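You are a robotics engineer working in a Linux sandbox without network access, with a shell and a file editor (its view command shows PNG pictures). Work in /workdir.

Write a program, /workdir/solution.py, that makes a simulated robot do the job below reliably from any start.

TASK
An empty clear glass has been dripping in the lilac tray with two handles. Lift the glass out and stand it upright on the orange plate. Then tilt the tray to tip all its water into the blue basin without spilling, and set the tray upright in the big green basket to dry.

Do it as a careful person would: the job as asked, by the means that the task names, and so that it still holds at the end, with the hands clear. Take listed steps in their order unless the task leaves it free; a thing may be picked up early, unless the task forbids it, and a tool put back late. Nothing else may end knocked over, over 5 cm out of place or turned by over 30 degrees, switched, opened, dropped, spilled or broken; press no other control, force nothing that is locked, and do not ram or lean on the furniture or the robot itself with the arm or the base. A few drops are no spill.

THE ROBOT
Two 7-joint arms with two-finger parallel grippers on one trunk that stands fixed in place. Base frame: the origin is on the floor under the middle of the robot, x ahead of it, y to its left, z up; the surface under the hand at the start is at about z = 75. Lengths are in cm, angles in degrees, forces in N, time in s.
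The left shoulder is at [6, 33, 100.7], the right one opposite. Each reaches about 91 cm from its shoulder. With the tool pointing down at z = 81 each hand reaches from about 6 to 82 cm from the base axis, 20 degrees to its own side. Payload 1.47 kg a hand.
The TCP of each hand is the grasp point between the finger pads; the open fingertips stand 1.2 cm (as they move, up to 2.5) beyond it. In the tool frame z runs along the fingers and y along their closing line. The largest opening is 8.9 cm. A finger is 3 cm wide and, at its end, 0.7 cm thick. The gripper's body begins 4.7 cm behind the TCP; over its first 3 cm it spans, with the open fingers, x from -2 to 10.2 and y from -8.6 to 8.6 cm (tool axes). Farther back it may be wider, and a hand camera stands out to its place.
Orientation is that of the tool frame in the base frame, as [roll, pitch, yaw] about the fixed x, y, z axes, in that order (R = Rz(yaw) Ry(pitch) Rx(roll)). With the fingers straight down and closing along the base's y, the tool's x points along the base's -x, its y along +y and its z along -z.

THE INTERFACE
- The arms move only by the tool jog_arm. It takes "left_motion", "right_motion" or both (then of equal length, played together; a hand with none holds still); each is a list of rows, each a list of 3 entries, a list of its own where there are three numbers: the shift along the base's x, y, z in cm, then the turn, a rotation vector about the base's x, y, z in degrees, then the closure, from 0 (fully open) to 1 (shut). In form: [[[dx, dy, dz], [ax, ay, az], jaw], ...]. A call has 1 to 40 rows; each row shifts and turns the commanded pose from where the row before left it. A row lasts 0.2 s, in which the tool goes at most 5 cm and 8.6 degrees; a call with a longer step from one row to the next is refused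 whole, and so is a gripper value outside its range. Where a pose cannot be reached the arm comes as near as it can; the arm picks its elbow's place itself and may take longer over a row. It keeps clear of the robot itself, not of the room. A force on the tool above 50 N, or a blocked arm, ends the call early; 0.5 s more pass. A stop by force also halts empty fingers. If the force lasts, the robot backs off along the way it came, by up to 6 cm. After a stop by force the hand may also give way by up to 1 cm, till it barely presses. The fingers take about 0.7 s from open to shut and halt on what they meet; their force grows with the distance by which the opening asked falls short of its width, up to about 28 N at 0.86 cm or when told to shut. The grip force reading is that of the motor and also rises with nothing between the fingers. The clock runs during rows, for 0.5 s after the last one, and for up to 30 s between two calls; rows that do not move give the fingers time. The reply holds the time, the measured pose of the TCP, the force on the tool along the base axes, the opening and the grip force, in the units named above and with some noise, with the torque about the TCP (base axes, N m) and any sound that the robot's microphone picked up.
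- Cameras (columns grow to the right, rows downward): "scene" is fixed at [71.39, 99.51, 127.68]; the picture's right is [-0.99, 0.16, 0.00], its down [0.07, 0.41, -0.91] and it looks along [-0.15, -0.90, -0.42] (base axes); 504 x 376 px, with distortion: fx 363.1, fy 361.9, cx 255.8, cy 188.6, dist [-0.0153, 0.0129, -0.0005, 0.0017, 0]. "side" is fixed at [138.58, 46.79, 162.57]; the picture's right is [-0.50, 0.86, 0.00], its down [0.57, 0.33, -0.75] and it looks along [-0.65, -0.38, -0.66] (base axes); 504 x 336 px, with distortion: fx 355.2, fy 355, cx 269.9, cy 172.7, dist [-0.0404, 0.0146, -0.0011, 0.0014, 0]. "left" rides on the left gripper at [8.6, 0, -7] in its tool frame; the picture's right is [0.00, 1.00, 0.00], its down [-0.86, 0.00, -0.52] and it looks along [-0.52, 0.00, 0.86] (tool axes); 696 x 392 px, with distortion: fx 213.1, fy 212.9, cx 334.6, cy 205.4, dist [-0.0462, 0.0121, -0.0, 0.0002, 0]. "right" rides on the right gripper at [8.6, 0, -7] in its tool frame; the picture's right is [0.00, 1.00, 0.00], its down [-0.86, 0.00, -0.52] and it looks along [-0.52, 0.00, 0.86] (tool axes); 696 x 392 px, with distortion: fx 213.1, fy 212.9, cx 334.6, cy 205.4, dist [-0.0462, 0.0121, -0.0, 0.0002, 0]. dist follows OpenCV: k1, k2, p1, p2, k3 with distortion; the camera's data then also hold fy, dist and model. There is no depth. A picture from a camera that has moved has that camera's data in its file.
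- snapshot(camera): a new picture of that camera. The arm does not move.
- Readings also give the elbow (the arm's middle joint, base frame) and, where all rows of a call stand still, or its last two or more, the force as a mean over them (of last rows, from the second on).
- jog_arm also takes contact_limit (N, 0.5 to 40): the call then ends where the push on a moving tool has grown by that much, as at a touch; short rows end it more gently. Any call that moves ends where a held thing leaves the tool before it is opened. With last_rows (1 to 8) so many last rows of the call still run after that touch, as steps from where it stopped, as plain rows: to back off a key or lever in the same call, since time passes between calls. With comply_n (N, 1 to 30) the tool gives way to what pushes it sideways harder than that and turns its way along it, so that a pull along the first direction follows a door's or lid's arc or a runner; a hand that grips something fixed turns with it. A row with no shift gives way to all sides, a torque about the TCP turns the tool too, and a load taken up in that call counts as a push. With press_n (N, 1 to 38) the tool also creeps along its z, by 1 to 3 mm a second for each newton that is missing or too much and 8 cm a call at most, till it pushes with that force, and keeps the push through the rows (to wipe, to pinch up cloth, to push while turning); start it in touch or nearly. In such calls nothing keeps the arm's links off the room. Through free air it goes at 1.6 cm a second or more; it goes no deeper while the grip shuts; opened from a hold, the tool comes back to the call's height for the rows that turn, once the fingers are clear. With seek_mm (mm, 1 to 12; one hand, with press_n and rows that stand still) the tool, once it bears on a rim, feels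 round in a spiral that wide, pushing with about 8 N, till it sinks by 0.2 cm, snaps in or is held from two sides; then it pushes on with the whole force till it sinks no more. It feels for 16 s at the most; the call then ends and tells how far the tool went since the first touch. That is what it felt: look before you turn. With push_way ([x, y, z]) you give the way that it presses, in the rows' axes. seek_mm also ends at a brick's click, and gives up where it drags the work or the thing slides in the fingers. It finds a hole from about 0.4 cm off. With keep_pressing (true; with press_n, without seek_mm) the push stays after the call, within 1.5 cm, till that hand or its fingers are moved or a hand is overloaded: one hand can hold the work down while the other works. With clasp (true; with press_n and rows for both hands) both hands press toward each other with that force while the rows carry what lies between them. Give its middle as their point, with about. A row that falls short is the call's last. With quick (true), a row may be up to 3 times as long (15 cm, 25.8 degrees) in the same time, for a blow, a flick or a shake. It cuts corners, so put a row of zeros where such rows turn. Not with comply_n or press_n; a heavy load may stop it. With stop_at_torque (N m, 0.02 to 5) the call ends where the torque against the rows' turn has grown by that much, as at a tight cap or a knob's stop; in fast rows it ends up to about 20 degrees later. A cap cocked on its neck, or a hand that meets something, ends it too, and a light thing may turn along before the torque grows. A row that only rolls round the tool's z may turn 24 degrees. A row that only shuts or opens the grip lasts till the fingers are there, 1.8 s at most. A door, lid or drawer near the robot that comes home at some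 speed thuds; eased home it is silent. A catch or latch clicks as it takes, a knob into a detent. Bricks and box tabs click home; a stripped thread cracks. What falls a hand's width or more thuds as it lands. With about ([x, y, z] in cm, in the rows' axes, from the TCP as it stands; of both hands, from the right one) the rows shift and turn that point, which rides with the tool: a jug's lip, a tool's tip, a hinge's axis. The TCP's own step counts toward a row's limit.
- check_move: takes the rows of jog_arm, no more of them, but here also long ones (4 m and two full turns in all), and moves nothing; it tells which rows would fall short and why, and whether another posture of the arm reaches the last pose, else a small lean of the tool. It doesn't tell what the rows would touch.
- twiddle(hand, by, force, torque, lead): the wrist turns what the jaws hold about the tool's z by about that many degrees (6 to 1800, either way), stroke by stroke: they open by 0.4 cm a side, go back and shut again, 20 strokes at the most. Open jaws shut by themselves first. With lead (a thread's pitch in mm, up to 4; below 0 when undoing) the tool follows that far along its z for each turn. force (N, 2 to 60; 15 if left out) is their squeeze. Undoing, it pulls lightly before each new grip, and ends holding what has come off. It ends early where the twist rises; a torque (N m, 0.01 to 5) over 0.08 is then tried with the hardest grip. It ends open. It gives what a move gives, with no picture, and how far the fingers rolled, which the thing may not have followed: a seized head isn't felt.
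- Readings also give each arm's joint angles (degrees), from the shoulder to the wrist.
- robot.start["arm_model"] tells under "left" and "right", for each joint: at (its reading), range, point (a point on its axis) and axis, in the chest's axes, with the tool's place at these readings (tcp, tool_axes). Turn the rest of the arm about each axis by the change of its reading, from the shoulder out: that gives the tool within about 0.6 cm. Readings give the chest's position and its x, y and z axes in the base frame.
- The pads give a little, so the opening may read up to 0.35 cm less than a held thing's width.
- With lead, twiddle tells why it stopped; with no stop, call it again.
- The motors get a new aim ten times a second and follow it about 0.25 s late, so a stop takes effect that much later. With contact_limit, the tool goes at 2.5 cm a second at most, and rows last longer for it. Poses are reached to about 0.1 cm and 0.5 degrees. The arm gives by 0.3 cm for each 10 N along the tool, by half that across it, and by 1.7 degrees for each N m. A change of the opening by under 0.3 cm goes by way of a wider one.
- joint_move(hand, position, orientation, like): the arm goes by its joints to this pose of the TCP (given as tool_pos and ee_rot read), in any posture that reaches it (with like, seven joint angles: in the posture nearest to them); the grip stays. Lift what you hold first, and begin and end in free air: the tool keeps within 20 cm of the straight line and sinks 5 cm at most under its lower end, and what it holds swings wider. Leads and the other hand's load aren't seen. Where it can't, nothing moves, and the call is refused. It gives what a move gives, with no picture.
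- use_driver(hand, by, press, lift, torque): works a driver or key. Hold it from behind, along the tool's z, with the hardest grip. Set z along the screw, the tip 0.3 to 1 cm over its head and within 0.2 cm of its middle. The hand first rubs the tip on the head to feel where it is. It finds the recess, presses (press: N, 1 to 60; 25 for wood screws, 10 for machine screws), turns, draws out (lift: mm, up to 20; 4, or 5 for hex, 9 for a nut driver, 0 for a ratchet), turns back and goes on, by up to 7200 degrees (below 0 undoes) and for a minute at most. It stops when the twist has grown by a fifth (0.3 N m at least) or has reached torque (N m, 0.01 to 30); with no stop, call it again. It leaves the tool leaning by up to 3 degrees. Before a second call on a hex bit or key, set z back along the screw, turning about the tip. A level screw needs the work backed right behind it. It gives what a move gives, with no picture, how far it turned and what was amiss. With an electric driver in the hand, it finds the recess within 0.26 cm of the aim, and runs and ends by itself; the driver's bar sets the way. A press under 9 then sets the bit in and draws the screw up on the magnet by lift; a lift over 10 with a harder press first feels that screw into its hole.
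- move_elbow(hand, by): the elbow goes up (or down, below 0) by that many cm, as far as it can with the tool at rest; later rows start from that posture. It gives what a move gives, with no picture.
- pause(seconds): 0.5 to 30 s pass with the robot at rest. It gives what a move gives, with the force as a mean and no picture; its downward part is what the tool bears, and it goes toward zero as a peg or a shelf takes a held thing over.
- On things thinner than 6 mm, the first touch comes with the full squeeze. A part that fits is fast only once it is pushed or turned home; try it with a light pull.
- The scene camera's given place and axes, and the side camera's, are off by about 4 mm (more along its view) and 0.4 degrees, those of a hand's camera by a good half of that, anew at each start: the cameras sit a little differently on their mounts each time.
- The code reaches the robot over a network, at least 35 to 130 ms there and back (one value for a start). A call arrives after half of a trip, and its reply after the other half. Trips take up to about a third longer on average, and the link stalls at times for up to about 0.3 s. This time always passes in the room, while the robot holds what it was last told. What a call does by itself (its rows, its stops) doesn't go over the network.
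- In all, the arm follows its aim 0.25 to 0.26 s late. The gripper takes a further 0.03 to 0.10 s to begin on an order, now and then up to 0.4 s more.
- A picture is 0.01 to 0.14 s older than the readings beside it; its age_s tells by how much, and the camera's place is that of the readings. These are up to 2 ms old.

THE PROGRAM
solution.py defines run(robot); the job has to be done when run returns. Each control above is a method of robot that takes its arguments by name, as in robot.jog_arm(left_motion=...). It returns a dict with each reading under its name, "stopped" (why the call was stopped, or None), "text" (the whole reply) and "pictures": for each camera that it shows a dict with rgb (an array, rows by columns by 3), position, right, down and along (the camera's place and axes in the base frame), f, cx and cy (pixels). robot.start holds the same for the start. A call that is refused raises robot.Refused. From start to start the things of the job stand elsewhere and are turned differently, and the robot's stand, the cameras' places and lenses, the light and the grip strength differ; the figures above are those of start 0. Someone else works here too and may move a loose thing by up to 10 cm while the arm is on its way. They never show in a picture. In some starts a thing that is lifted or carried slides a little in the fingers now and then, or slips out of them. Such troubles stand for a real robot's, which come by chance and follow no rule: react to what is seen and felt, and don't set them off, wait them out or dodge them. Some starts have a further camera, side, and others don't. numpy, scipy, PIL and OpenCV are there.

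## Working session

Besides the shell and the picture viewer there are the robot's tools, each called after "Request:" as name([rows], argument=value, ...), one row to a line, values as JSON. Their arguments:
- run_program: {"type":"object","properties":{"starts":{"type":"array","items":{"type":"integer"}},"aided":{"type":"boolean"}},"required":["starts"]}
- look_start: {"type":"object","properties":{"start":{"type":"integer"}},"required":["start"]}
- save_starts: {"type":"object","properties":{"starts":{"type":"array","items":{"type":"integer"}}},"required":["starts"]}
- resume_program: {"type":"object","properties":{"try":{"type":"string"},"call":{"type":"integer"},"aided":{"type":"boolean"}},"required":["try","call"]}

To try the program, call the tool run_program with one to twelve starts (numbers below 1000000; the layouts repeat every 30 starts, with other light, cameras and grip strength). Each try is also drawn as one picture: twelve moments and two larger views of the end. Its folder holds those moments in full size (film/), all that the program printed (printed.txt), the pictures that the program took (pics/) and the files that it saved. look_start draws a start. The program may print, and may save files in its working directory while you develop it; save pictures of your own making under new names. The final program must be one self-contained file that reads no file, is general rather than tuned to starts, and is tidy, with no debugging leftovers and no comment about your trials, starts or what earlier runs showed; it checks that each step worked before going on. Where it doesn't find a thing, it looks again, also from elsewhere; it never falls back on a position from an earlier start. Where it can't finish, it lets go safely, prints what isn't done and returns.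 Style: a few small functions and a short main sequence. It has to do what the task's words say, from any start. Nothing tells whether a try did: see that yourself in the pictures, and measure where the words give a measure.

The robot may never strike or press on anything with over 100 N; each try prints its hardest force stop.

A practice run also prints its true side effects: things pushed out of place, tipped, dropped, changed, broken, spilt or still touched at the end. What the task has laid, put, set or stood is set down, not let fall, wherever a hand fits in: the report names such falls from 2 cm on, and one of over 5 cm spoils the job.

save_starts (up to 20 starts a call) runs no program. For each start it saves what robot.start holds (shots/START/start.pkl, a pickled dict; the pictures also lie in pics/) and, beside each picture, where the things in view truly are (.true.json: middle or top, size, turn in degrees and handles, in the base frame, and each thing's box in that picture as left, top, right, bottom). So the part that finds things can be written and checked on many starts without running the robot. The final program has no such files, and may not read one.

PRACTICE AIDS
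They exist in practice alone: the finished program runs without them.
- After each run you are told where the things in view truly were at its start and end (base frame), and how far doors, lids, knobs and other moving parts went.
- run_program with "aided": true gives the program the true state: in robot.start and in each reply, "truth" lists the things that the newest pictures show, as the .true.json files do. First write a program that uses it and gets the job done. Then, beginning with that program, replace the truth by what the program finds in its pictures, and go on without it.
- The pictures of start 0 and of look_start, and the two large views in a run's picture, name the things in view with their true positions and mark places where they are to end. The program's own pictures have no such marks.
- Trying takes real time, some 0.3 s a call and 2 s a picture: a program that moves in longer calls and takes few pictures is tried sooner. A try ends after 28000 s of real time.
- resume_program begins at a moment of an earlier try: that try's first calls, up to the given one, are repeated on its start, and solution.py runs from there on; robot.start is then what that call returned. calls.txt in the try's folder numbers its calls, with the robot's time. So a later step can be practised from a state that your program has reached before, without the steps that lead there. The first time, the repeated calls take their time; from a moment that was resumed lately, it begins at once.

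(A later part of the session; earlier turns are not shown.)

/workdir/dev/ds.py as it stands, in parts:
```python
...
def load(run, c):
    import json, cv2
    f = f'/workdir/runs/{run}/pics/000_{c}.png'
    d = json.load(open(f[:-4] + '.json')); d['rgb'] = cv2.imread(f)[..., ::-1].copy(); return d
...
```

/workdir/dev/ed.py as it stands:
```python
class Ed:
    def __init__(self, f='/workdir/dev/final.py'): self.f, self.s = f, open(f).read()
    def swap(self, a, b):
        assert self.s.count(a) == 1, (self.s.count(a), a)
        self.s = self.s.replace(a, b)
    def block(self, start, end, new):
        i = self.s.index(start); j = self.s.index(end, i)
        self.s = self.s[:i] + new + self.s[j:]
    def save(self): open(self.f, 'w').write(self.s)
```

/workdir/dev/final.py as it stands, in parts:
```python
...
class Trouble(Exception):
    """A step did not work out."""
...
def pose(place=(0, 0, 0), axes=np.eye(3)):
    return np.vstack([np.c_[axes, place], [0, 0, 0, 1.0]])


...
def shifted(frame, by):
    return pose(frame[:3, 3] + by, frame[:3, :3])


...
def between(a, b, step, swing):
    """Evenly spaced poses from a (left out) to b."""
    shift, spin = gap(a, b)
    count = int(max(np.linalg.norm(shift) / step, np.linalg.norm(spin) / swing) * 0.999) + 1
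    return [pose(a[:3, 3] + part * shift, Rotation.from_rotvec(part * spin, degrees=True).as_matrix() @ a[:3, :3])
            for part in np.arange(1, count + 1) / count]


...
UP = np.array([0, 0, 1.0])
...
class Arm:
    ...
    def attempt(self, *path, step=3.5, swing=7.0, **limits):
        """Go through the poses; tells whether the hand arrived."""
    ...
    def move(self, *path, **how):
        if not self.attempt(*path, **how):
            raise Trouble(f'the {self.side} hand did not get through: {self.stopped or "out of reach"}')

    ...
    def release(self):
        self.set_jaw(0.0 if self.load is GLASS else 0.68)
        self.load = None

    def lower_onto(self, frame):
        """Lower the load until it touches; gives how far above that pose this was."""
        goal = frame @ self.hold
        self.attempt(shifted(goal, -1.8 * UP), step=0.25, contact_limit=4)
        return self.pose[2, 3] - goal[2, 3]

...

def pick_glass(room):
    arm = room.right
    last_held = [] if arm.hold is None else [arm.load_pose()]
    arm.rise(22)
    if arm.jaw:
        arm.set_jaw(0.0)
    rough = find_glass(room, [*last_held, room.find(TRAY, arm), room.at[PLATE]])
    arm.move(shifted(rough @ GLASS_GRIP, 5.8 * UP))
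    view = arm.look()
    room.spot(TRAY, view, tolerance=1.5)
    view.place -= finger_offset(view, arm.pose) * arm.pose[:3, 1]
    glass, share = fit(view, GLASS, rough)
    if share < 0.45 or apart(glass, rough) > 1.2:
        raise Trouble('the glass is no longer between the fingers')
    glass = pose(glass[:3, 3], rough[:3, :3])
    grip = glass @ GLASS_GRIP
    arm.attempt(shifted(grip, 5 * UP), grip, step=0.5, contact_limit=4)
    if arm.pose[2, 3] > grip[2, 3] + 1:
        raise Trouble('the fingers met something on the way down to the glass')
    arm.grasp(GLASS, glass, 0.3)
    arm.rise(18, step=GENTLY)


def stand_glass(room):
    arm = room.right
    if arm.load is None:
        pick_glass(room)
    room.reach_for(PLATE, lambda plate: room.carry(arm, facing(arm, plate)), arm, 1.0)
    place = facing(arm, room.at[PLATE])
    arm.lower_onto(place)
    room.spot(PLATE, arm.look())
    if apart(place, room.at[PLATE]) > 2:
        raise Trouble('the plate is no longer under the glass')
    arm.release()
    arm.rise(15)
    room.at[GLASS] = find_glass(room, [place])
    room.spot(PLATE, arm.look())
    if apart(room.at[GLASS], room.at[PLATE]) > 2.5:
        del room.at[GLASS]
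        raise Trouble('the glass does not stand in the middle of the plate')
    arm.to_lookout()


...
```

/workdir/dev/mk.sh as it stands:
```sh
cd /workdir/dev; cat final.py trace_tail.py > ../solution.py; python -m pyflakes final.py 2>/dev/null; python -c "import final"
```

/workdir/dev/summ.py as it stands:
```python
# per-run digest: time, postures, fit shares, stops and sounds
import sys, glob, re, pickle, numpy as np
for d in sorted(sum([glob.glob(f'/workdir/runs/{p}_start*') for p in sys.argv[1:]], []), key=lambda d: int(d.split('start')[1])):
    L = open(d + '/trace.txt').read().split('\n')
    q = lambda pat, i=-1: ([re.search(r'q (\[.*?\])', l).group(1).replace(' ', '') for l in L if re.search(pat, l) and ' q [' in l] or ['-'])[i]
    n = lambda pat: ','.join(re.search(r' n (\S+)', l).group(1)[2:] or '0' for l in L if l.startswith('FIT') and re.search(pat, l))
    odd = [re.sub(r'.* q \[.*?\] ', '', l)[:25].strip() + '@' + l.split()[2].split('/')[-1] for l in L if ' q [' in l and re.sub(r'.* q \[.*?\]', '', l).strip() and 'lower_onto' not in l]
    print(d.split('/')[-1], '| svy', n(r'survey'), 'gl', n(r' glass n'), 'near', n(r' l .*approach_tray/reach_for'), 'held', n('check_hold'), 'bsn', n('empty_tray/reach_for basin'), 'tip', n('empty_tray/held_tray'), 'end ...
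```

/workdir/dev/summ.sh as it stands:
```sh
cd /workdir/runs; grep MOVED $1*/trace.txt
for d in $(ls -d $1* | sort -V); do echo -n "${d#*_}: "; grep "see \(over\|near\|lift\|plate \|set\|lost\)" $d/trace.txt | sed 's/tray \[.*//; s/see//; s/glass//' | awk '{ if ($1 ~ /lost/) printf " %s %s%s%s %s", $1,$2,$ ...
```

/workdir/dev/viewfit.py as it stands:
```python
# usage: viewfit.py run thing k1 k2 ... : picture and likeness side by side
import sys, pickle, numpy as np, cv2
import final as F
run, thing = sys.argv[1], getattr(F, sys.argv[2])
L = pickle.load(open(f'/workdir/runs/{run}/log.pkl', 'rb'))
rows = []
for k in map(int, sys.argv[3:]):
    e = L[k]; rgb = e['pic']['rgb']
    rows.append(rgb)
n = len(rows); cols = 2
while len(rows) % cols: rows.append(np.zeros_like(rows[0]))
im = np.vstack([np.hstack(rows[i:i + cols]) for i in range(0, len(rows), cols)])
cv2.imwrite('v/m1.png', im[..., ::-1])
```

Request:
run_program(starts=[67,71,72,73,74,75,76,77,78,79,80,81], aided=true)

```text
start 67: the program ran to its end; ended at 119 s after 60 calls; force stops 0; side effects: none; picture: runs/020_start67/film.png
truly, at the start (base frame, cm): tumbler middle [55.0, -3.0, 80.0], turned -90.0 degrees; deep plate middle [66.7, -34.4, 76.5], turned -35.0 degrees; deep tray middle [55.0, -3.0, 78.1], turned 0.0 degrees; rinsing basin middle [43.6, 39.6, 80.3], turned 81.0 degrees; basket top [85.0, 20.0, 75.7], turned 0.0 degrees; enamel mug middle [40.0, -36.5, 79.0], turned -90.0 degrees
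truly, at the end (base frame, cm): tumbler middle [66.6, -34.4, 80.0], turned -124.0 degrees; deep plate middle [66.7, -34.4, 76.5], turned -35.0 degrees; deep tray middle [84.8, 21.3, 78.8], turned 73.0 degrees; rinsing basin middle [43.6, 39.6, 80.3], turned 81.0 degrees; basket top [85.0, 20.0, 75.7], turned 0.0 degrees; dish basket middle [85.0, 20.0, 83.3], turned 0.0 degrees; enamel mug middle [40.0, -36.5, 79.0], turned -90.0 degrees
Done: the glass stands on the plate and the emptied tray in the basket.

start 71: the program ran to its end; ended at 166 s after 95 calls; force stops 0; side effects: spare plate was pushed out of place; picture: runs/020_start71/film.png
truly, at the start (base frame, cm): tumbler middle [55.0, -3.0, 80.0], turned -90.0 degrees; deep plate middle [66.3, -31.7, 76.5], turned 15.0 degrees; deep tray middle [55.0, -3.0, 78.1], turned 0.0 degrees; rinsing basin middle [43.4, 33.6, 80.3], turned 150.0 degrees; basket top [85.0, 20.0, 75.7], turned 0.0 degrees; enamel mug middle [40.0, -36.5, 79.0], turned -90.0 degrees
truly, at the end (base frame, cm): tumbler middle [66.7, -37.3, 80.0], turned -165.0 degrees; deep plate middle [67.0, -37.1, 76.5], turned 9.0 degrees; deep tray middle [84.5, 27.8, 78.8], turned 74.0 degrees; rinsing basin middle [43.4, 33.6, 80.3], turned 150.0 degrees; basket top [85.0, 20.0, 75.7], turned 0.0 degrees; dish basket middle [85.0, 20.0, 83.3], turned 0.0 degrees; enamel mug middle [40.0, -36.5, 79.0], turned -90.0 degrees
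Trying again: the glass slipped out of the fingers.
Trying again: the glass slipped out of the fingers.
Trying again: the glass is no longer between the fingers.
Done: the glass stands on the plate and the emptied tray in the basket.

start 72: the program ran to its end; ended at 118 s after 60 calls; force stops 0; side effects: none; picture: runs/020_start72/film.png
truly, at the start (base frame, cm): tumbler middle [55.0, 2.0, 80.0], turned -90.0 degrees; deep plate middle [61.1, -26.7, 76.5], turned 83.0 degrees; deep tray middle [55.0, 2.0, 78.1], turned 0.0 degrees; rinsing basin middle [42.8, 36.0, 80.3], turned -172.0 degrees; basket top [85.0, 25.0, 75.7], turned 0.0 degrees; enamel mug middle [40.0, -31.5, 79.0], turned -90.0 degrees
truly, at the end (base frame, cm): tumbler middle [60.7, -26.7, 80.0], turned -119.0 degrees; deep plate middle [61.1, -26.7, 76.5], turned 83.0 degrees; deep tray middle [85.1, 25.6, 78.8], turned 75.0 degrees; rinsing basin middle [42.8, 36.0, 80.3], turned -173.0 degrees; basket top [85.0, 25.0, 75.7], turned 0.0 degrees; dish basket middle [85.0, 25.0, 83.3], turned 0.0 degrees; enamel mug middle [40.0, -31.5, 79.0], turned -90.0 degrees
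Done: the glass stands on the plate and the emptied tray in the basket.

start 73: the program ran to its end; ended at 132 s after 70 calls; force stops 0; side effects: none; picture: runs/020_start73/film.png
truly, at the start (base frame, cm): tumbler middle [55.0, -3.0, 80.0], turned -90.0 degrees; deep plate middle [61.3, -33.7, 76.5], turned 104.0 degrees; deep tray middle [55.0, -3.0, 78.1], turned 0.0 degrees; rinsing basin middle [43.5, 36.5, 80.3], turned 88.0 degrees; basket top [85.0, 20.0, 75.7], turned 0.0 degrees; enamel mug middle [40.0, -36.5, 79.0], turned -90.0 degrees
truly, at the end (base frame, cm): tumbler middle [61.1, -33.7, 80.0], turned -133.0 degrees; deep plate middle [61.3, -33.7, 76.5], turned 104.0 degrees; deep tray middle [85.0, 20.3, 78.8], turned 75.0 degrees; rinsing basin middle [43.5, 36.5, 80.3], turned 88.0 degrees; basket top [85.0, 20.0, 75.7], turned 0.0 degrees; dish basket middle [85.0, 20.0, 83.3], turned 0.0 degrees; enamel mug middle [40.0, -36.5, 79.0], turned -90.0 degrees
Trying again: the glass slipped out of the fingers.
Done: the glass stands on the plate and the emptied tray in the basket.

start 74: the program ran to its end; ended at 121 s after 60 calls; force stops 0; side effects: none; picture: runs/020_start74/film.png
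truly, at the start (base frame, cm): tumbler middle [55.0, -3.0, 80.0], turned -90.0 degrees; deep plate middle [63.8, -41.7, 76.5], turned -168.0 degrees; deep tray middle [55.0, -3.0, 78.1], turned 0.0 degrees; rinsing basin middle [42.4, 37.6, 80.3], turned 117.0 degrees; basket top [85.0, 20.0, 75.7], turned 0.0 degrees; enamel mug middle [40.0, -36.5, 79.0], turned -90.0 degrees
truly, at the end (base frame, cm): tumbler middle [63.6, -41.7, 80.0], turned -133.0 degrees; deep plate middle [63.8, -41.7, 76.5], turned -168.0 degrees; deep tray middle [84.9, 20.1, 78.8], turned 76.0 degrees; rinsing basin middle [42.4, 37.6, 80.3], turned 117.0 degrees; basket top [85.0, 20.0, 75.7], turned 0.0 degrees; dish basket middle [85.0, 20.0, 83.3], turned 0.0 degrees; enamel mug middle [40.0, -36.5, 79.0], turned -90.0 degrees
Done: the glass stands on the plate and the emptied tray in the basket.

start 75: the program ran to its end; ended at 124 s after 60 calls; force stops 0; side effects: none; picture: runs/020_start75/film.png
truly, at the start (base frame, cm): tumbler middle [55.0, -3.0, 80.0], turned -90.0 degrees; deep plate middle [62.7, -32.4, 76.5], turned -57.0 degrees; deep tray middle [55.0, -3.0, 78.1], turned 0.0 degrees; rinsing basin middle [47.6, 39.5, 80.3], turned 114.0 degrees; basket top [90.2, 26.4, 75.7], turned -175.0 degrees; enamel mug middle [40.0, -36.5, 79.0], turned -90.0 degrees
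truly, at the end (base frame, cm): tumbler middle [62.4, -32.7, 80.0], turned -121.0 degrees; deep plate middle [62.7, -32.4, 76.5], turned -57.0 degrees; deep tray middle [90.1, 32.8, 78.8], turned 75.0 degrees; rinsing basin middle [47.6, 39.5, 80.3], turned 114.0 degrees; basket top [90.2, 26.4, 75.7], turned -175.0 degrees; dish basket middle [90.2, 26.4, 83.3], turned -175.0 degrees; enamel mug middle [40.0, -36.5, 79.0], turned -90.0 degrees
Done: the glass stands on the plate and the emptied tray in the basket.

start 76: the program ran to its end; ended at 125 s after 60 calls; force stops 0; side effects: none; picture: runs/020_start76/film.png
truly, at the start (base frame, cm): tumbler middle [60.0, 2.0, 80.0], turned -90.0 degrees; deep plate middle [63.8, -39.9, 76.5], turned -176.0 degrees; deep tray middle [60.0, 2.0, 78.1], turned 0.0 degrees; rinsing basin middle [47.4, 41.6, 80.3], turned 108.0 degrees; basket top [90.0, 25.0, 75.7], turned 0.0 degrees; enamel mug middle [45.0, -31.5, 79.0], turned -90.0 degrees
truly, at the end (base frame, cm): tumbler middle [63.4, -39.9, 80.0], turned -130.0 degrees; deep plate middle [63.8, -39.9, 76.5], turned -176.0 degrees; deep tray middle [90.0, 31.0, 78.8], turned 76.0 degrees; rinsing basin middle [47.4, 41.6, 80.3], turned 108.0 degrees; basket top [90.0, 25.0, 75.7], turned 0.0 degrees; dish basket middle [90.0, 25.0, 83.3], turned 0.0 degrees; enamel mug middle [45.0, -31.5, 79.0], turned -90.0 degrees
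Done: the glass stands on the plate and the emptied tray in the basket.

start 77: the program ran to its end; ended at 124 s after 60 calls; force stops 0; side effects: none; picture: runs/020_start77/film.png
truly, at the start (base frame, cm): tumbler middle [55.0, -3.0, 80.0], turned -90.0 degrees; deep plate middle [60.5, -35.8, 76.5], turned -178.0 degrees; deep tray middle [55.0, -3.0, 78.1], turned 0.0 degrees; rinsing basin middle [41.0, 26.5, 80.3], turned 1.0 degrees; basket top [80.5, 39.4, 75.7], turned -3.0 degrees
truly, at the end (base frame, cm): tumbler middle [60.5, -35.9, 80.0], turned -125.0 degrees; deep plate middle [60.5, -35.8, 76.5], turned -178.0 degrees; deep tray middle [80.3, 40.4, 78.8], turned 101.0 degrees; rinsing basin middle [41.0, 26.5, 80.3], turned 1.0 degrees; basket top [80.5, 39.4, 75.7], turned -3.0 degrees; dish basket middle [80.5, 39.4, 83.3], turned -3.0 degrees; enamel mug middle [40.0, -36.5, 79.0], turned -90.0 degrees
Done: the glass stands on the plate and the emptied tray in the basket.

start 78: the program ran to its end; ended at 117 s after 60 calls; force stops 0; side effects: none; picture: runs/020_start78/film.png
truly, at the start (base frame, cm): tumbler middle [55.0, -3.0, 80.0], turned -90.0 degrees; deep plate middle [66.3, -37.8, 76.5], turned -68.0 degrees; deep tray middle [55.0, -3.0, 78.1], turned 0.0 degrees; rinsing basin middle [39.0, 34.8, 80.3], turned 177.0 degrees; basket top [86.3, 25.7, 75.7], turned 180.0 degrees
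truly, at the end (base frame, cm): tumbler middle [66.2, -37.7, 80.0], turned -126.0 degrees; deep plate middle [66.3, -37.8, 76.5], turned -68.0 degrees; deep tray middle [85.6, 26.4, 78.8], turned 77.0 degrees; rinsing basin middle [39.0, 34.8, 80.3], turned 177.0 degrees; basket top [86.3, 25.7, 75.7], turned 180.0 degrees; dish basket middle [86.3, 25.7, 83.3], turned 180.0 degrees; enamel mug middle [40.0, -36.5, 79.0], turned -90.0 degrees
Done: the glass stands on the plate and the emptied tray in the basket.

start 79: the program ran to its end; ended at 117 s after 60 calls; force stops 0; side effects: none; picture: runs/020_start79/film.png
truly, at the start (base frame, cm): tumbler middle [55.0, 7.0, 80.0], turned -90.0 degrees; deep plate middle [61.3, -22.7, 76.5], turned -143.0 degrees; deep tray middle [55.0, 7.0, 78.1], turned 0.0 degrees; rinsing basin middle [43.2, 47.5, 80.3], turned -110.0 degrees; basket top [89.1, 32.8, 75.7], turned 7.0 degrees
truly, at the end (base frame, cm): tumbler middle [61.4, -22.8, 80.0], turned -124.0 degrees; deep plate middle [61.3, -22.7, 76.5], turned -143.0 degrees; deep tray middle [88.1, 38.0, 78.8], turned 80.0 degrees; rinsing basin middle [43.2, 47.5, 80.3], turned -110.0 degrees; basket top [89.1, 32.8, 75.7], turned 7.0 degrees; dish basket middle [89.1, 32.8, 83.3], turned 7.0 degrees; enamel mug middle [40.0, -26.5, 79.0], turned -90.0 degrees
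Done: the glass stands on the plate and the emptied tray in the basket.

start 80: the program ran to its end; ended at 138 s after 68 calls; force stops 0; side effects: none; picture: runs/020_start80/film.png
truly, at the start (base frame, cm): tumbler middle [55.0, -3.0, 80.0], turned -90.0 degrees; deep plate middle [62.4, -39.7, 76.5], turned -78.0 degrees; deep tray middle [55.0, -3.0, 78.1], turned 0.0 degrees; rinsing basin middle [45.6, 30.4, 80.3], turned -25.0 degrees; basket top [91.3, 32.5, 75.7], turned -6.0 degrees
truly, at the end (base frame, cm): tumbler middle [62.0, -39.6, 80.0], turned -128.0 degrees; deep plate middle [62.4, -39.7, 76.5], turned -78.0 degrees; deep tray middle [89.8, 31.9, 78.8], turned 66.0 degrees; rinsing basin middle [45.6, 30.4, 80.3], turned -25.0 degrees; basket top [91.3, 32.5, 75.7], turned -6.0 degrees; dish basket middle [91.3, 32.5, 83.3], turned -6.0 degrees; enamel mug middle [40.0, -36.5, 79.0], turned -90.0 degrees
Trying again: the tray caught on something in the basket.
Done: the glass stands on the plate and the emptied tray in the basket.

start 81: the program ran to its end; ended at 224 s after 101 calls; force stops 0; side effects: none; picture: runs/020_start81/film.png
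truly, at the start (base frame, cm): tumbler middle [55.0, 2.0, 80.0], turned -90.0 degrees; deep plate middle [68.1, -40.9, 76.5], turned 4.0 degrees; deep tray middle [55.0, 2.0, 78.1], turned 0.0 degrees; rinsing basin middle [48.2, 33.4, 80.3], turned 175.0 degrees; basket top [93.9, 29.5, 75.7], turned 168.0 degrees
truly, at the end (base frame, cm): tumbler middle [67.8, -40.6, 80.0], turned -133.0 degrees; deep plate middle [68.1, -40.9, 76.5], turned 4.0 degrees; deep tray middle [92.2, 31.2, 78.8], turned 59.0 degrees; rinsing basin middle [48.2, 33.4, 80.3], turned 175.0 degrees; basket top [93.5, 29.6, 75.7], turned 167.0 degrees; dish basket middle [93.5, 29.6, 83.3], turned 167.0 degrees; enamel mug middle [40.0, -31.5, 79.0], turned -90.0 degrees
Trying again: the tray caught on something in the basket.
Trying again: the tray caught on something in the basket.
Trying again: the tray slid in the fingers.
Done: the glass stands on the plate and the emptied tray in the basket.
```

```bash
cd /workdir; python dev/summ.py 020 | cut -c1-230; echo == 71;  grep -E "glass" runs/020_start71/trace.txt | grep -v FIT | cut -c1-200 | sed 's/stand_glass/g/; s/pick_glass/p/; s/ q \[[^]]*\]//' | cut -c1-120 | head -24; grep -E "FIT.*glass" runs/020_start71/trace.txt | cut -c1-150 | sed 's/stand_glass/g/; s/pick_glass/p/; s/yaw.*err//' | head -24
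```

```text
020_start67 | svy 00,59,70,61,87 gl 00,73,00 near 52,52 held 54,47,47,52,60 bsn 34 tip 53 end 74
020_start71 | svy 00,72,85,63,88 gl 00,72,89,92,72,85,92,17,78,94,78,00 near 61,67 held 46,56,47,43,50 bsn 42 tip 57 end 68 stopped in row 19 (right@carry stopped in row 15 (right@rise
020_start72 | svy 00,44,84,68,68 gl 00,82,00 near 58,48 held 49,48,47,46,50 bsn 33 tip 61 end 59
020_start73 | svy 00,77,88,66,88 gl 00,80,00,76,00 near 60,65 held 47,48,50,50,52 bsn 34 tip 58 end 70 stopped in row 18 (right@rise
020_start74 | svy 00,46,75,65,83 gl 00,79,00 near 60,61 held 46,48,48,50,56 bsn 35 tip 61 end 60
020_start75 | svy 00,81,85,58,88 gl 00,72,00 near 68,57 held 48,57,47,47,48 bsn 42 tip 51 end 77
020_start76 | svy 00,58,68,56,66 gl 00,79,00 near 58,42 held 47,50,48,48,49 bsn 44 tip 54 end 64
020_start77 | svy 00,61,78,59,82 gl 00,76,00 near 73,62 held 55,55,48,47,51 bsn 47 tip 48 end 73
020_start78 | svy 00,65,73,62,69 gl 00,80,00 near 57,57 held 47,46,48,47,46 bsn 43 tip 45 end 65
020_start79 | svy 00,55,48,44,78 gl 00,79,00 near 52,33 held 43,53,57,44,54 bsn 50 tip 57 end 78
020_start80 | svy 00,68,88,53,89 gl 00,78,00 near 62,56 held 45,46,46,47,51,51,53 bsn 41 tip 47 end 70
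020_start81 | svy 00,38,97,44,87 gl 00,81,00 near 49,51,60,54 held 42,46,44,47,42,42,43,43,45,42,46,47,43 bsn 44 tip 68 end 17,72
== 71
 14.0 r g/p/find_glass 9 [51.34 -7.56 96.05] F [0.5, -0.3, 0.5] w 8.88 
 15.6 r g/p 3 [55.23 -2.68 88.14] F [1.0, 0.3, -0.9] w 8.88 
 19.2 r g/p 12 [55.51 -2.51 82.23] F [-0.5, 0.2, 0.1] w 8.88 
 20.3 r g/p/grasp/set_jaw 1 [55.53 -2.49 82.25] F [0.1, 0.8, -0.9] w 7.91 
 24.6 r g/p/rise 18 [55.42 -2.44 93.01] F [1.4, 0.5, -2.5] w 7.91 
 28.9 r g/reach_for/carry 24 [ 63.3  -22.87  89.52] F [-0.5, -0.2, -0.1] w 6.22 stopped in row 19 (right hand): the held
 30.4 r g/p/rise 4 [ 63.36 -22.62  97.  ] F [0.8, 0.2, -0.3] w 6.22 
 31.6 r g/p/set_jaw 1 [ 63.38 -22.61  97.05] F [0.8, -0.5, -0.6] w 8.88 
 33.3 r g/p/find_glass 2 [ 57.99 -26.07  95.99] F [-0.6, -0.6, 0.2] w 8.88 
 34.6 r g/p/find_glass 1 [ 56.2  -25.14  96.  ] F [-0.2, -1.0, 0.0] w 8.88 
 36.3 r g/p 3 [ 61.53 -21.69  88.08] F [0.6, 0.8, -0.5] w 8.88 
 40.0 r g/p 12 [ 61.55 -21.31  82.16] F [0.7, -0.4, -0.1] w 8.88 
 41.2 r g/p/grasp/set_jaw 1 [ 61.63 -21.36  82.33] F [0.1, 0.3, 1.5] w 7.77 
 44.8 r g/p/rise 18 [ 61.61 -21.29  90.06] F [0.3, -0.4, 0.8] w 6.18 stopped in row 15 (right hand): the held thing left
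 46.3 r g/p/rise 4 [ 61.63 -21.3   97.02] F [0.8, -0.3, -0.3] w 6.18 
 47.5 r g/p/set_jaw 1 [ 61.64 -21.29  97.05] F [-0.7, -0.2, -0.3] w 8.87 
 49.2 r g/p/find_glass 2 [ 56.22 -24.77  95.98] F [-1.2, 0.3, -0.3] w 8.87 
 50.5 r g/p/find_glass 1 [ 55.24 -25.84  96.05] F [-0.1, 0.1, 0.7] w 8.87 
 52.0 r g/p 3 [ 60.66 -22.37  87.89] F [-1.2, 0.4, -0.6] w 8.87 
 54.3 r g/p/rise 5 [ 60.71 -22.55  97.02] F [0.0, 0.0, 0.4] w 8.87 
 55.9 r g/p/find_glass 2 [ 55.29 -25.78  95.99] F [0.6, 0.1, -0.7] w 8.87 
 57.5 r g/p/find_glass 3 [ 47.29 -24.47  95.94] F [0.6, 0.2, 0.2] w 8.87 
 59.1 r g/p 3 [ 52.11 -20.73  88.09] F [-0.3, 0.4, 0.5] w 8.87 
 62.8 r g/p 12 [ 52.21 -20.41  82.27] F [-0.5, -0.1, -0.2] w 8.87 
FIT 5 r g/p/find tray n 0.88 [54.75 -3.06 75.  ]  [-0.25 -0.06  0.  ] tilt 0
FIT 6 r g/p/find_glass glass n 1.00 [54.82 -3.24 75.  ]  [-0.18 -0.24] tilt 0
FIT 7 r g/p tray n 0.54 [54.82 -3.21 75.  ]  [-0.18 -0.21  0.  ] tilt 0
FIT 7 r g/p glass n 0.72 [55.04 -3.03 75.  ]  [ 0.04 -0.03] tilt 0
FIT 8 r g/p/find tray n 0.73 [54.55 -2.69 75.  ]  [-0.25 -0.19  0.  ] tilt 0
FIT 9 r g/p/find_glass glass n 0.89 [ 60.92 -22.11  75.  ]  [-0.18 -0.21] tilt 0
FIT 10 r g/p/find_glass glass n 0.92 [ 60.95 -22.11  75.  ]  [-0.15 -0.21] tilt 0
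FIT 11 r g/p tray n 0.47 [54.55 -2.64 75.  ]  [-0.25 -0.14  0.  ] tilt 0
FIT 11 r g/p glass n 0.72 [ 61.1  -21.84  75.  ]  [0.   0.06] tilt 0
FIT 12 r g/p/find tray n 0.72 [54.6  -2.72 75.  ]  [-0.2  -0.22  0.  ] tilt 0
FIT 13 r g/p/find_glass glass n 0.85 [ 60.13 -22.87  75.  ]  [-0.17 -0.17] tilt 0
FIT 14 r g/p/find_glass glass n 0.92 [ 60.08 -22.88  75.  ]  [-0.22 -0.18] tilt 0
FIT 15 r g/p tray n 0.47 [54.54 -2.57 75.  ]  [-0.26 -0.07  0.  ] tilt 0
FIT 15 r g/p glass n 0.17 [ 59.32 -22.74  75.  ]  [ 5.82 -1.44] tilt 0
FIT 16 r g/p/find tray n 0.73 [54.59 -2.72 75.  ]  [-0.21 -0.22  0.  ] tilt 0
FIT 17 r g/p/find_glass glass n 0.78 [ 51.7  -21.14  75.  ]  [ 0.1  -0.24] tilt 0
FIT 18 r g/p/find_glass glass n 0.94 [ 51.4  -21.15  75.  ]  [-0.2  -0.25] tilt 0
FIT 19 r g/p tray n 0.39 [54.63 -2.72 75.  ]  [-0.17 -0.22  0.  ] tilt 0
FIT 19 r g/p glass n 0.78 [ 51.6  -20.91  75.  ]  [-0.   -0.01] tilt 0
FIT 20 r g/reach_for plate n 0.89 [ 66.78 -37.26  75.  ]  [-0.22 -0.16] tilt 0
FIT 21 r g/reach_for plate n 0.82 [ 66.73 -37.19  75.  ]  [-0.27 -0.09] tilt 0
FIT 22 r g plate n 0.61 [ 66.8  -37.18  75.  ]  [-0.2  -0.08] tilt 0
FIT 23 r g/find_glass glass n 1.00 [ 66.43 -37.43  75.  ]  [-0.27 -0.13] tilt 0
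FIT 24 r g plate n 1.00 [ 66.76 -37.17  75.  ]  [-0.24 -0.07] tilt 0
```

```bash
cd /workdir; for s in 80 81; do echo == $s; grep -E "set_in_basket" runs/020_start$s/trace.txt | sed 's/stow_tray.set_in_basket/s/; s/stopped in row/row/' | cut -c1-140 | head -34; done
```

```text
== 80
 99.8 l s/reach_for/carry 31 [81.5  20.88 99.84] F [0.6, -0.1, -0.7] w 1.33 q [45, 65, -73, 53, 44, 63, -29] 
102.0 l s 1 [81.59 20.75 99.9 ] F [-0.7, -0.2, -1.4] w 1.33 q [45, 67, -74, 52, 41, 63, -29] 
109.7 l s 18 [85.57 20.65 82.93] F [0.5, 0.2, -1.4] w 1.33 q [34, 84, -70, 38, 45, 55, -21] 
112.2 l s/lower_onto 22 [85.67 20.58 81.31] F [0.7, -0.2, -0.2] w 1.33 q [34, 86, -69, 36, 44, 54, -20] row 10 (left hand): the force on the
116.8 l s 20 [ 81.6   20.76 100.04] F [0.0, 0.2, -2.0] w 1.33 q [45, 66, -74, 51, 40, 63, -29] 
118.3 l s/reach_for/carry 2 [ 81.1   21.08 100.36] F [-0.9, -0.2, -1.6] w 1.33 q [46, 65, -74, 54, 40, 63, -30] 
120.3 l s 1 [ 81.26  21.77 100.8 ] F [-0.1, -0.1, -0.1] w 1.33 q [44, 65, -74, 51, 40, 65, -28] 
128.0 l s 18 [85.45 21.71 83.92] F [0.0, -1.1, -0.1] w 1.33 q [34, 82, -65, 38, 40, 55, -20] 
130.7 l s/lower_onto 22 [85.25 21.73 81.68] F [-1.0, 1.4, 0.8] w 1.33 q [34, 84, -69, 39, 45, 54, -20] row 11 (left hand): the force on the 
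131.6 l s/release/set_jaw 1 [85.35 21.73 81.7 ] F [-0.3, -0.6, -0.3] w 2.85 q [35, 84, -69, 40, 45, 54, -20] 
FIT 21 l s/check_hold/held_tray tray n 0.47 [45.59 16.38 87.35] yaw 41 tilt 8.5 err [ 0.43 -0.22  0.92] tilt 8
FIT 22 r s/reach_for basket n 0.54 [91.39 32.96 75.  ] yaw -7 tilt 0.0 err [0.09 0.46] tilt None
FIT 23 l s/check_hold/held_tray tray n 0.51 [85.94 29.63 95.2 ] yaw -19 tilt 4.6 err [ 0.14 -0.52  0.99] tilt 2
FIT 24 l s/check_hold/held_tray tray n 0.51 [86.41 29.92 95.93] yaw -20 tilt 0.7 err [ 0.29 -0.42  0.73] tilt 5
FIT 25 r s/reach_for basket n 0.54 [91.37 32.96 75.  ] yaw -7 tilt 0.0 err [0.07 0.46] tilt None
FIT 26 l s/check_hold/held_tray tray n 0.53 [86.42 30.41 95.92] yaw -22 tilt 1.4 err [ 0.7  -0.26  0.52] tilt 4
== 81
102.6 l s/reach_for/carry 31 [82.99 22.77 99.99] F [-0.9, 0.0, -1.9] w 1.35 q [34, 61, -63, 48, 49, 65, -57] 
105.4 l s 1 [82.85 22.58 99.94] F [0.7, 0.6, -1.1] w 1.35 q [36, 62, -65, 48, 47, 65, -55] 
113.0 l s 18 [86.82 22.4  82.94] F [0.9, 0.2, -1.5] w 1.31 q [26, 81, -59, 34, 50, 54, -50] 
115.8 l s/lower_onto 22 [86.75 22.37 81.24] F [1.4, -0.5, 0.5] w 1.36 q [26, 82, -58, 35, 50, 53, -49] row 10 (left hand): the force on the 
120.6 l s 20 [82.97 22.48 99.99] F [-0.2, 0.0, -0.5] w 1.34 q [35, 62, -63, 47, 46, 65, -54] 
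122.5 l s/reach_for/carry 2 [ 82.69  21.77 100.03] F [-0.8, 1.1, -1.1] w 1.34 q [37, 63, -65, 47, 44, 65, -51] 
125.5 l s 1 [82.67 21.77 99.83] F [0.0, 0.0, -1.7] w 1.34 q [39, 62, -66, 50, 44, 63, -51] 
133.2 l s 18 [86.67 21.67 82.77] F [0.2, 1.4, -0.4] w 1.34 q [28, 80, -57, 36, 44, 52, -44] 
135.9 l s/lower_onto 22 [86.64 21.67 80.95] F [0.3, 0.3, 0.0] w 1.36 q [27, 82, -56, 34, 43, 52, -43] row 10 (left hand): the force on the t
140.5 l s 20 [82.63 21.58 99.9 ] F [-0.4, -0.1, -1.3] w 1.33 q [37, 61, -61, 49, 39, 62, -49] 
142.6 l s/reach_for/carry 3 [81.79 20.19 99.99] F [1.2, 1.2, 0.3] w 1.33 q [43, 59, -62, 56, 37, 58, -53] 
150.6 l s/check_hold/put_back/carry 30 [44.84  0.   94.48] F [-0.3, -0.4, -0.1] w 1.33 q [143, 30, -99, 138, 37, 22, -76] 
159.3 l s/check_hold/put_back/lower_onto 40 [44.76 -0.06 84.53] F [0.7, -0.4, -0.9] w 1.33 q [114, 25, -63, 140, 44, 3, -80] 
162.6 l s/check_hold/put_back/lower_onto 32 [44.72 -0.08 81.72] F [-0.9, 0.1, -0.5] w 1.33 q [101, 26, -49, 140, 46, -3, -81] row 13 (left h
163.6 l s/check_hold/put_back/release/set_jaw 1 [44.75 -0.05 81.74] F [0.1, -0.4, -0.5] w 2.81 q [101, 25, -49, 140, 46, -3, -81] 
202.9 l s/reach_for/carry 32 [ 83.68  21.62 100.25] F [0.4, 0.2, -1.2] w 1.35 q [43, 66, -77, 58, 66, 60, -47] 
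205.4 l s 1 [ 83.67  21.7  100.26] F [-0.5, 1.6, -1.5] w 1.35 q [43, 66, -77, 58, 66, 60, -48] 
213.1 l s 18 [87.7  21.48 83.15] F [0.2, -0.2, -0.2] w 1.35 q [34, 82, -68, 46, 70, 47, -44] 
216.4 l s/lower_onto 22 [87.78 21.46 80.48] F [2.0, -1.1, 0.3] w 1.35 q [32, 85, -66, 44, 70, 45, -44] row 13 (left hand): the force on the 
217.4 l s/release/set_jaw 1 [87.78 21.46 80.48] F [-0.2, 0.2, 0.2] w 2.85 q [32, 85, -66, 44, 70, 45, -44] 
FIT 21 l s/check_hold/held_tray tray n 0.47 [49.09 20.01 88.23] yaw 44 tilt 9.9 err [0.44 0.33 0.58] tilt 11
FIT 22 r s/reach_for basket n 0.55 [93.44 29.71 75.  ] yaw -13 tilt 0.0 err [-0.46  0.21] tilt None
FIT 23 l s/check_hold/held_tray tray n 0.42 [89.98 30.18 95.62] yaw -41 tilt 3.3 err [ 0.4  -0.24  0.71] tilt 4
FIT 24 l s/check_hold/held_tray tray n 0.42 [89.88 30.21 95.8 ] yaw -42 tilt 2.0 err [ 0.41 -0.09  0.79] tilt 3
FIT 25 r s/reach_for basket n 0.55 [93.36 29.72 75.  ] yaw -13 tilt 0.0 err [-0.44  0.22] tilt None
FIT 26 l s/check_hold/held_tray tray n 0.43 [89.32 29.87 96.26] yaw -40 tilt 0.8 err [ 0.34 -0.19  0.86] tilt 3
FIT 27 l s/check_hold/held_tray tray n 0.43 [89.19 29.6  95.96] yaw -41 tilt 3.4 err [ 0.13 -0.12  1.15] tilt 4
FIT 28 r s/reach_for basket n 0.56 [93.14 29.8  75.  ] yaw -13 tilt 0.0 err [-0.46  0.2 ] tilt None
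FIT 29 l s/check_hold/held_tray tray n 0.45 [88.82 27.91 96.65] yaw -45 tilt 0.5 err [ 0.01 -0.17  1.25] tilt 5
FIT 37 l s/check_hold/held_tray tray n 0.47 [55.86 -0.08 90.  ] yaw -91 tilt 2.8 err [-0.01 -0.76  0.3 ] tilt 1
FIT 38 r s/reach_for basket n 0.58 [93.16 29.78 75.  ] yaw -13 tilt 0.0 err [-0.44  0.18] tilt None
FIT 39 l s/check_hold/held_tray tray n 0.43 [88.29 30.66 96.23] yaw -25 tilt 0.3 err [ 0.68 -0.36  0.33] tilt 2
```

```bash
cd /workdir; python - <<'E' | cut -c1-200
import pickle
L=pickle.load(open('/workdir/runs/020_start71/log.pkl','rb'))
for k,e in enumerate(L[5:22],5):
    T=e['truth']; print(k,e['tag'][-20:],[(T[n]['centre'],T[n]['tilt']) for n in ('deep plate','tumbler') if n in T])
E
cd dev; python viewfit.py 020_start71 GLASS 10 11 14 15
```

```text
5 lass/pick_glass/find [([66.3, -31.7, 76.5], 0), ([55.0, -3.0, 80.0], 0)]
6 ick_glass/find_glass [([66.3, -31.7, 76.5], 0), ([55.0, -3.0, 80.0], 0)]
7 and_glass/pick_glass [([66.3, -31.7, 76.5], 0), ([55.0, -3.0, 80.0], 0)]
8 lass/pick_glass/find [([67.0, -37.1, 76.5], 0), ([61.1, -21.9, 79.6], 0)]
9 ick_glass/find_glass [([67.0, -37.1, 76.5], 0), ([61.1, -21.9, 79.6], 0)]
10 ick_glass/find_glass [([67.0, -37.1, 76.5], 0), ([61.1, -21.9, 79.6], 0)]
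11 and_glass/pick_glass [([67.0, -37.1, 76.5], 0), ([61.1, -21.9, 79.6], 0)]
12 lass/pick_glass/find [([67.0, -37.1, 76.5], 0), ([60.3, -22.7, 79.6], 0)]
13 ick_glass/find_glass [([67.0, -37.1, 76.5], 0), ([60.3, -22.7, 79.6], 0)]
14 ick_glass/find_glass [([67.0, -37.1, 76.5], 0), ([60.3, -22.7, 79.6], 0)]
15 and_glass/pick_glass [([67.0, -37.1, 76.5], 0), ([53.5, -21.3, 79.6], 0)]
16 lass/pick_glass/find [([67.0, -37.1, 76.5], 0), ([51.6, -20.9, 79.6], 0)]
17 ick_glass/find_glass [([67.0, -37.1, 76.5], 0), ([51.6, -20.9, 79.6], 0)]
18 ick_glass/find_glass [([67.0, -37.1, 76.5], 0), ([51.6, -20.9, 79.6], 0)]
19 and_glass/pick_glass [([67.0, -37.1, 76.5], 0), ([51.6, -20.9, 79.6], 0)]
20 tand_glass/reach_for [([67.0, -37.1, 76.5], 0), ([65.9, -31.9, 86.8], 0)]
21 tand_glass/reach_for [([67.0, -37.1, 76.5], 0), ([66.7, -37.4, 86.8], 0)]
```

View /workdir/dev/v/m1.png

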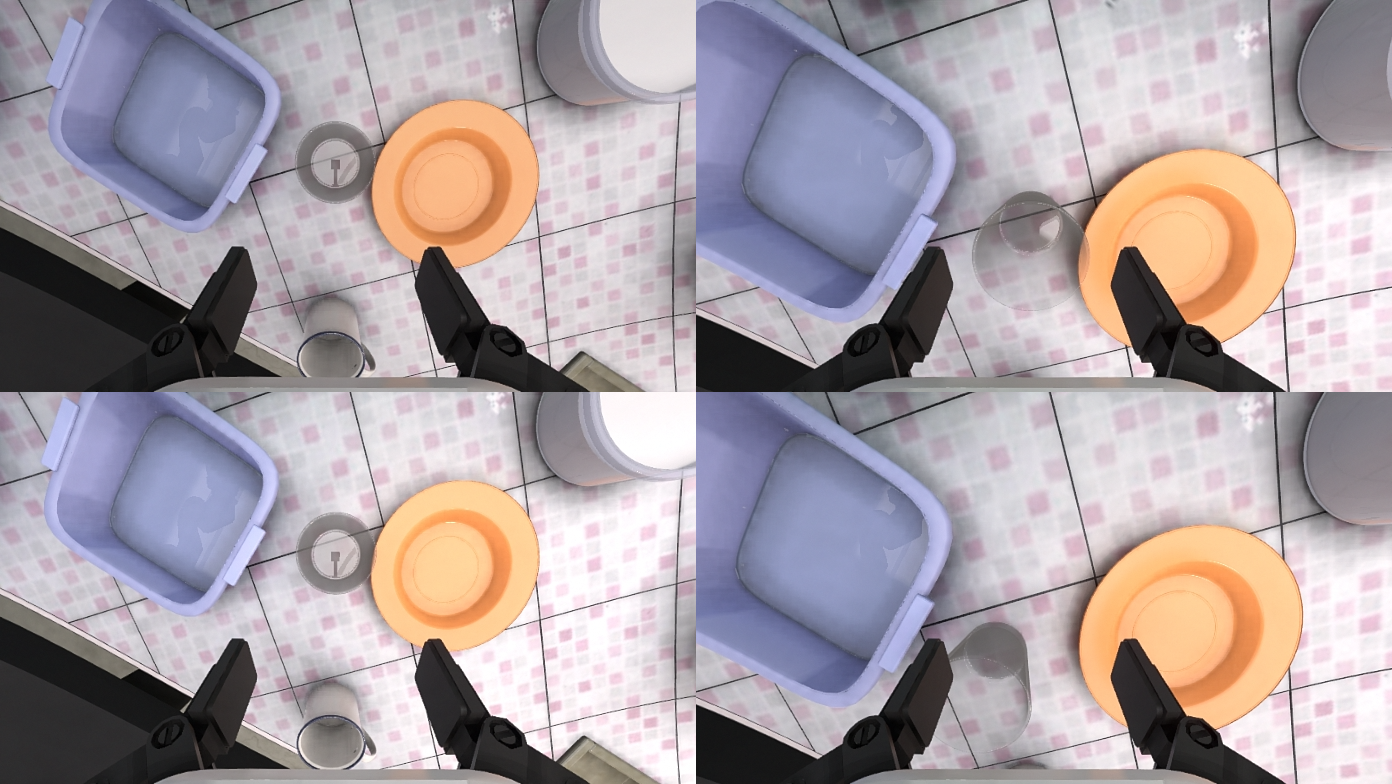

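```bash
cd /workdir/dev; python - <<'E'
from ed import Ed
e = Ed()
e.swap("[start, *between(start, goal, 1.5, 5)], 4.8), step=2.2, swing=6)", "[start, *between(start, goal, 2.4, 6)], 4.8), step=3)")
e.block("    if not arm.attempt(shifted(goal, halfway)", "def stands_in_basket", '''    if not arm.attempt(shifted(goal, halfway), shifted(goal, 4.5 * UP), step=1, contact_limit=5):
        arm.move(shifted(goal, halfway), shifted(goal, above), step=1)
        raise Trouble('the tray caught on something in the basket')
    arm.lower_onto(place)
    arm.release()


''')
e.block("    def lower_onto", "    def load_pose", '''    def lower_onto(self, frame):
        """Lower the load until it is felt to stand, at or near that pose."""
        if self.attempt(shifted(frame @ self.hold, -2.5 * UP), step=0.25, contact_limit=4):
            raise Trouble(f'nothing was felt under the {self.load.name}')

''')
e.save()
E
bash mk.sh; awk 'length>120' final.py
```

```text
(no output)
```

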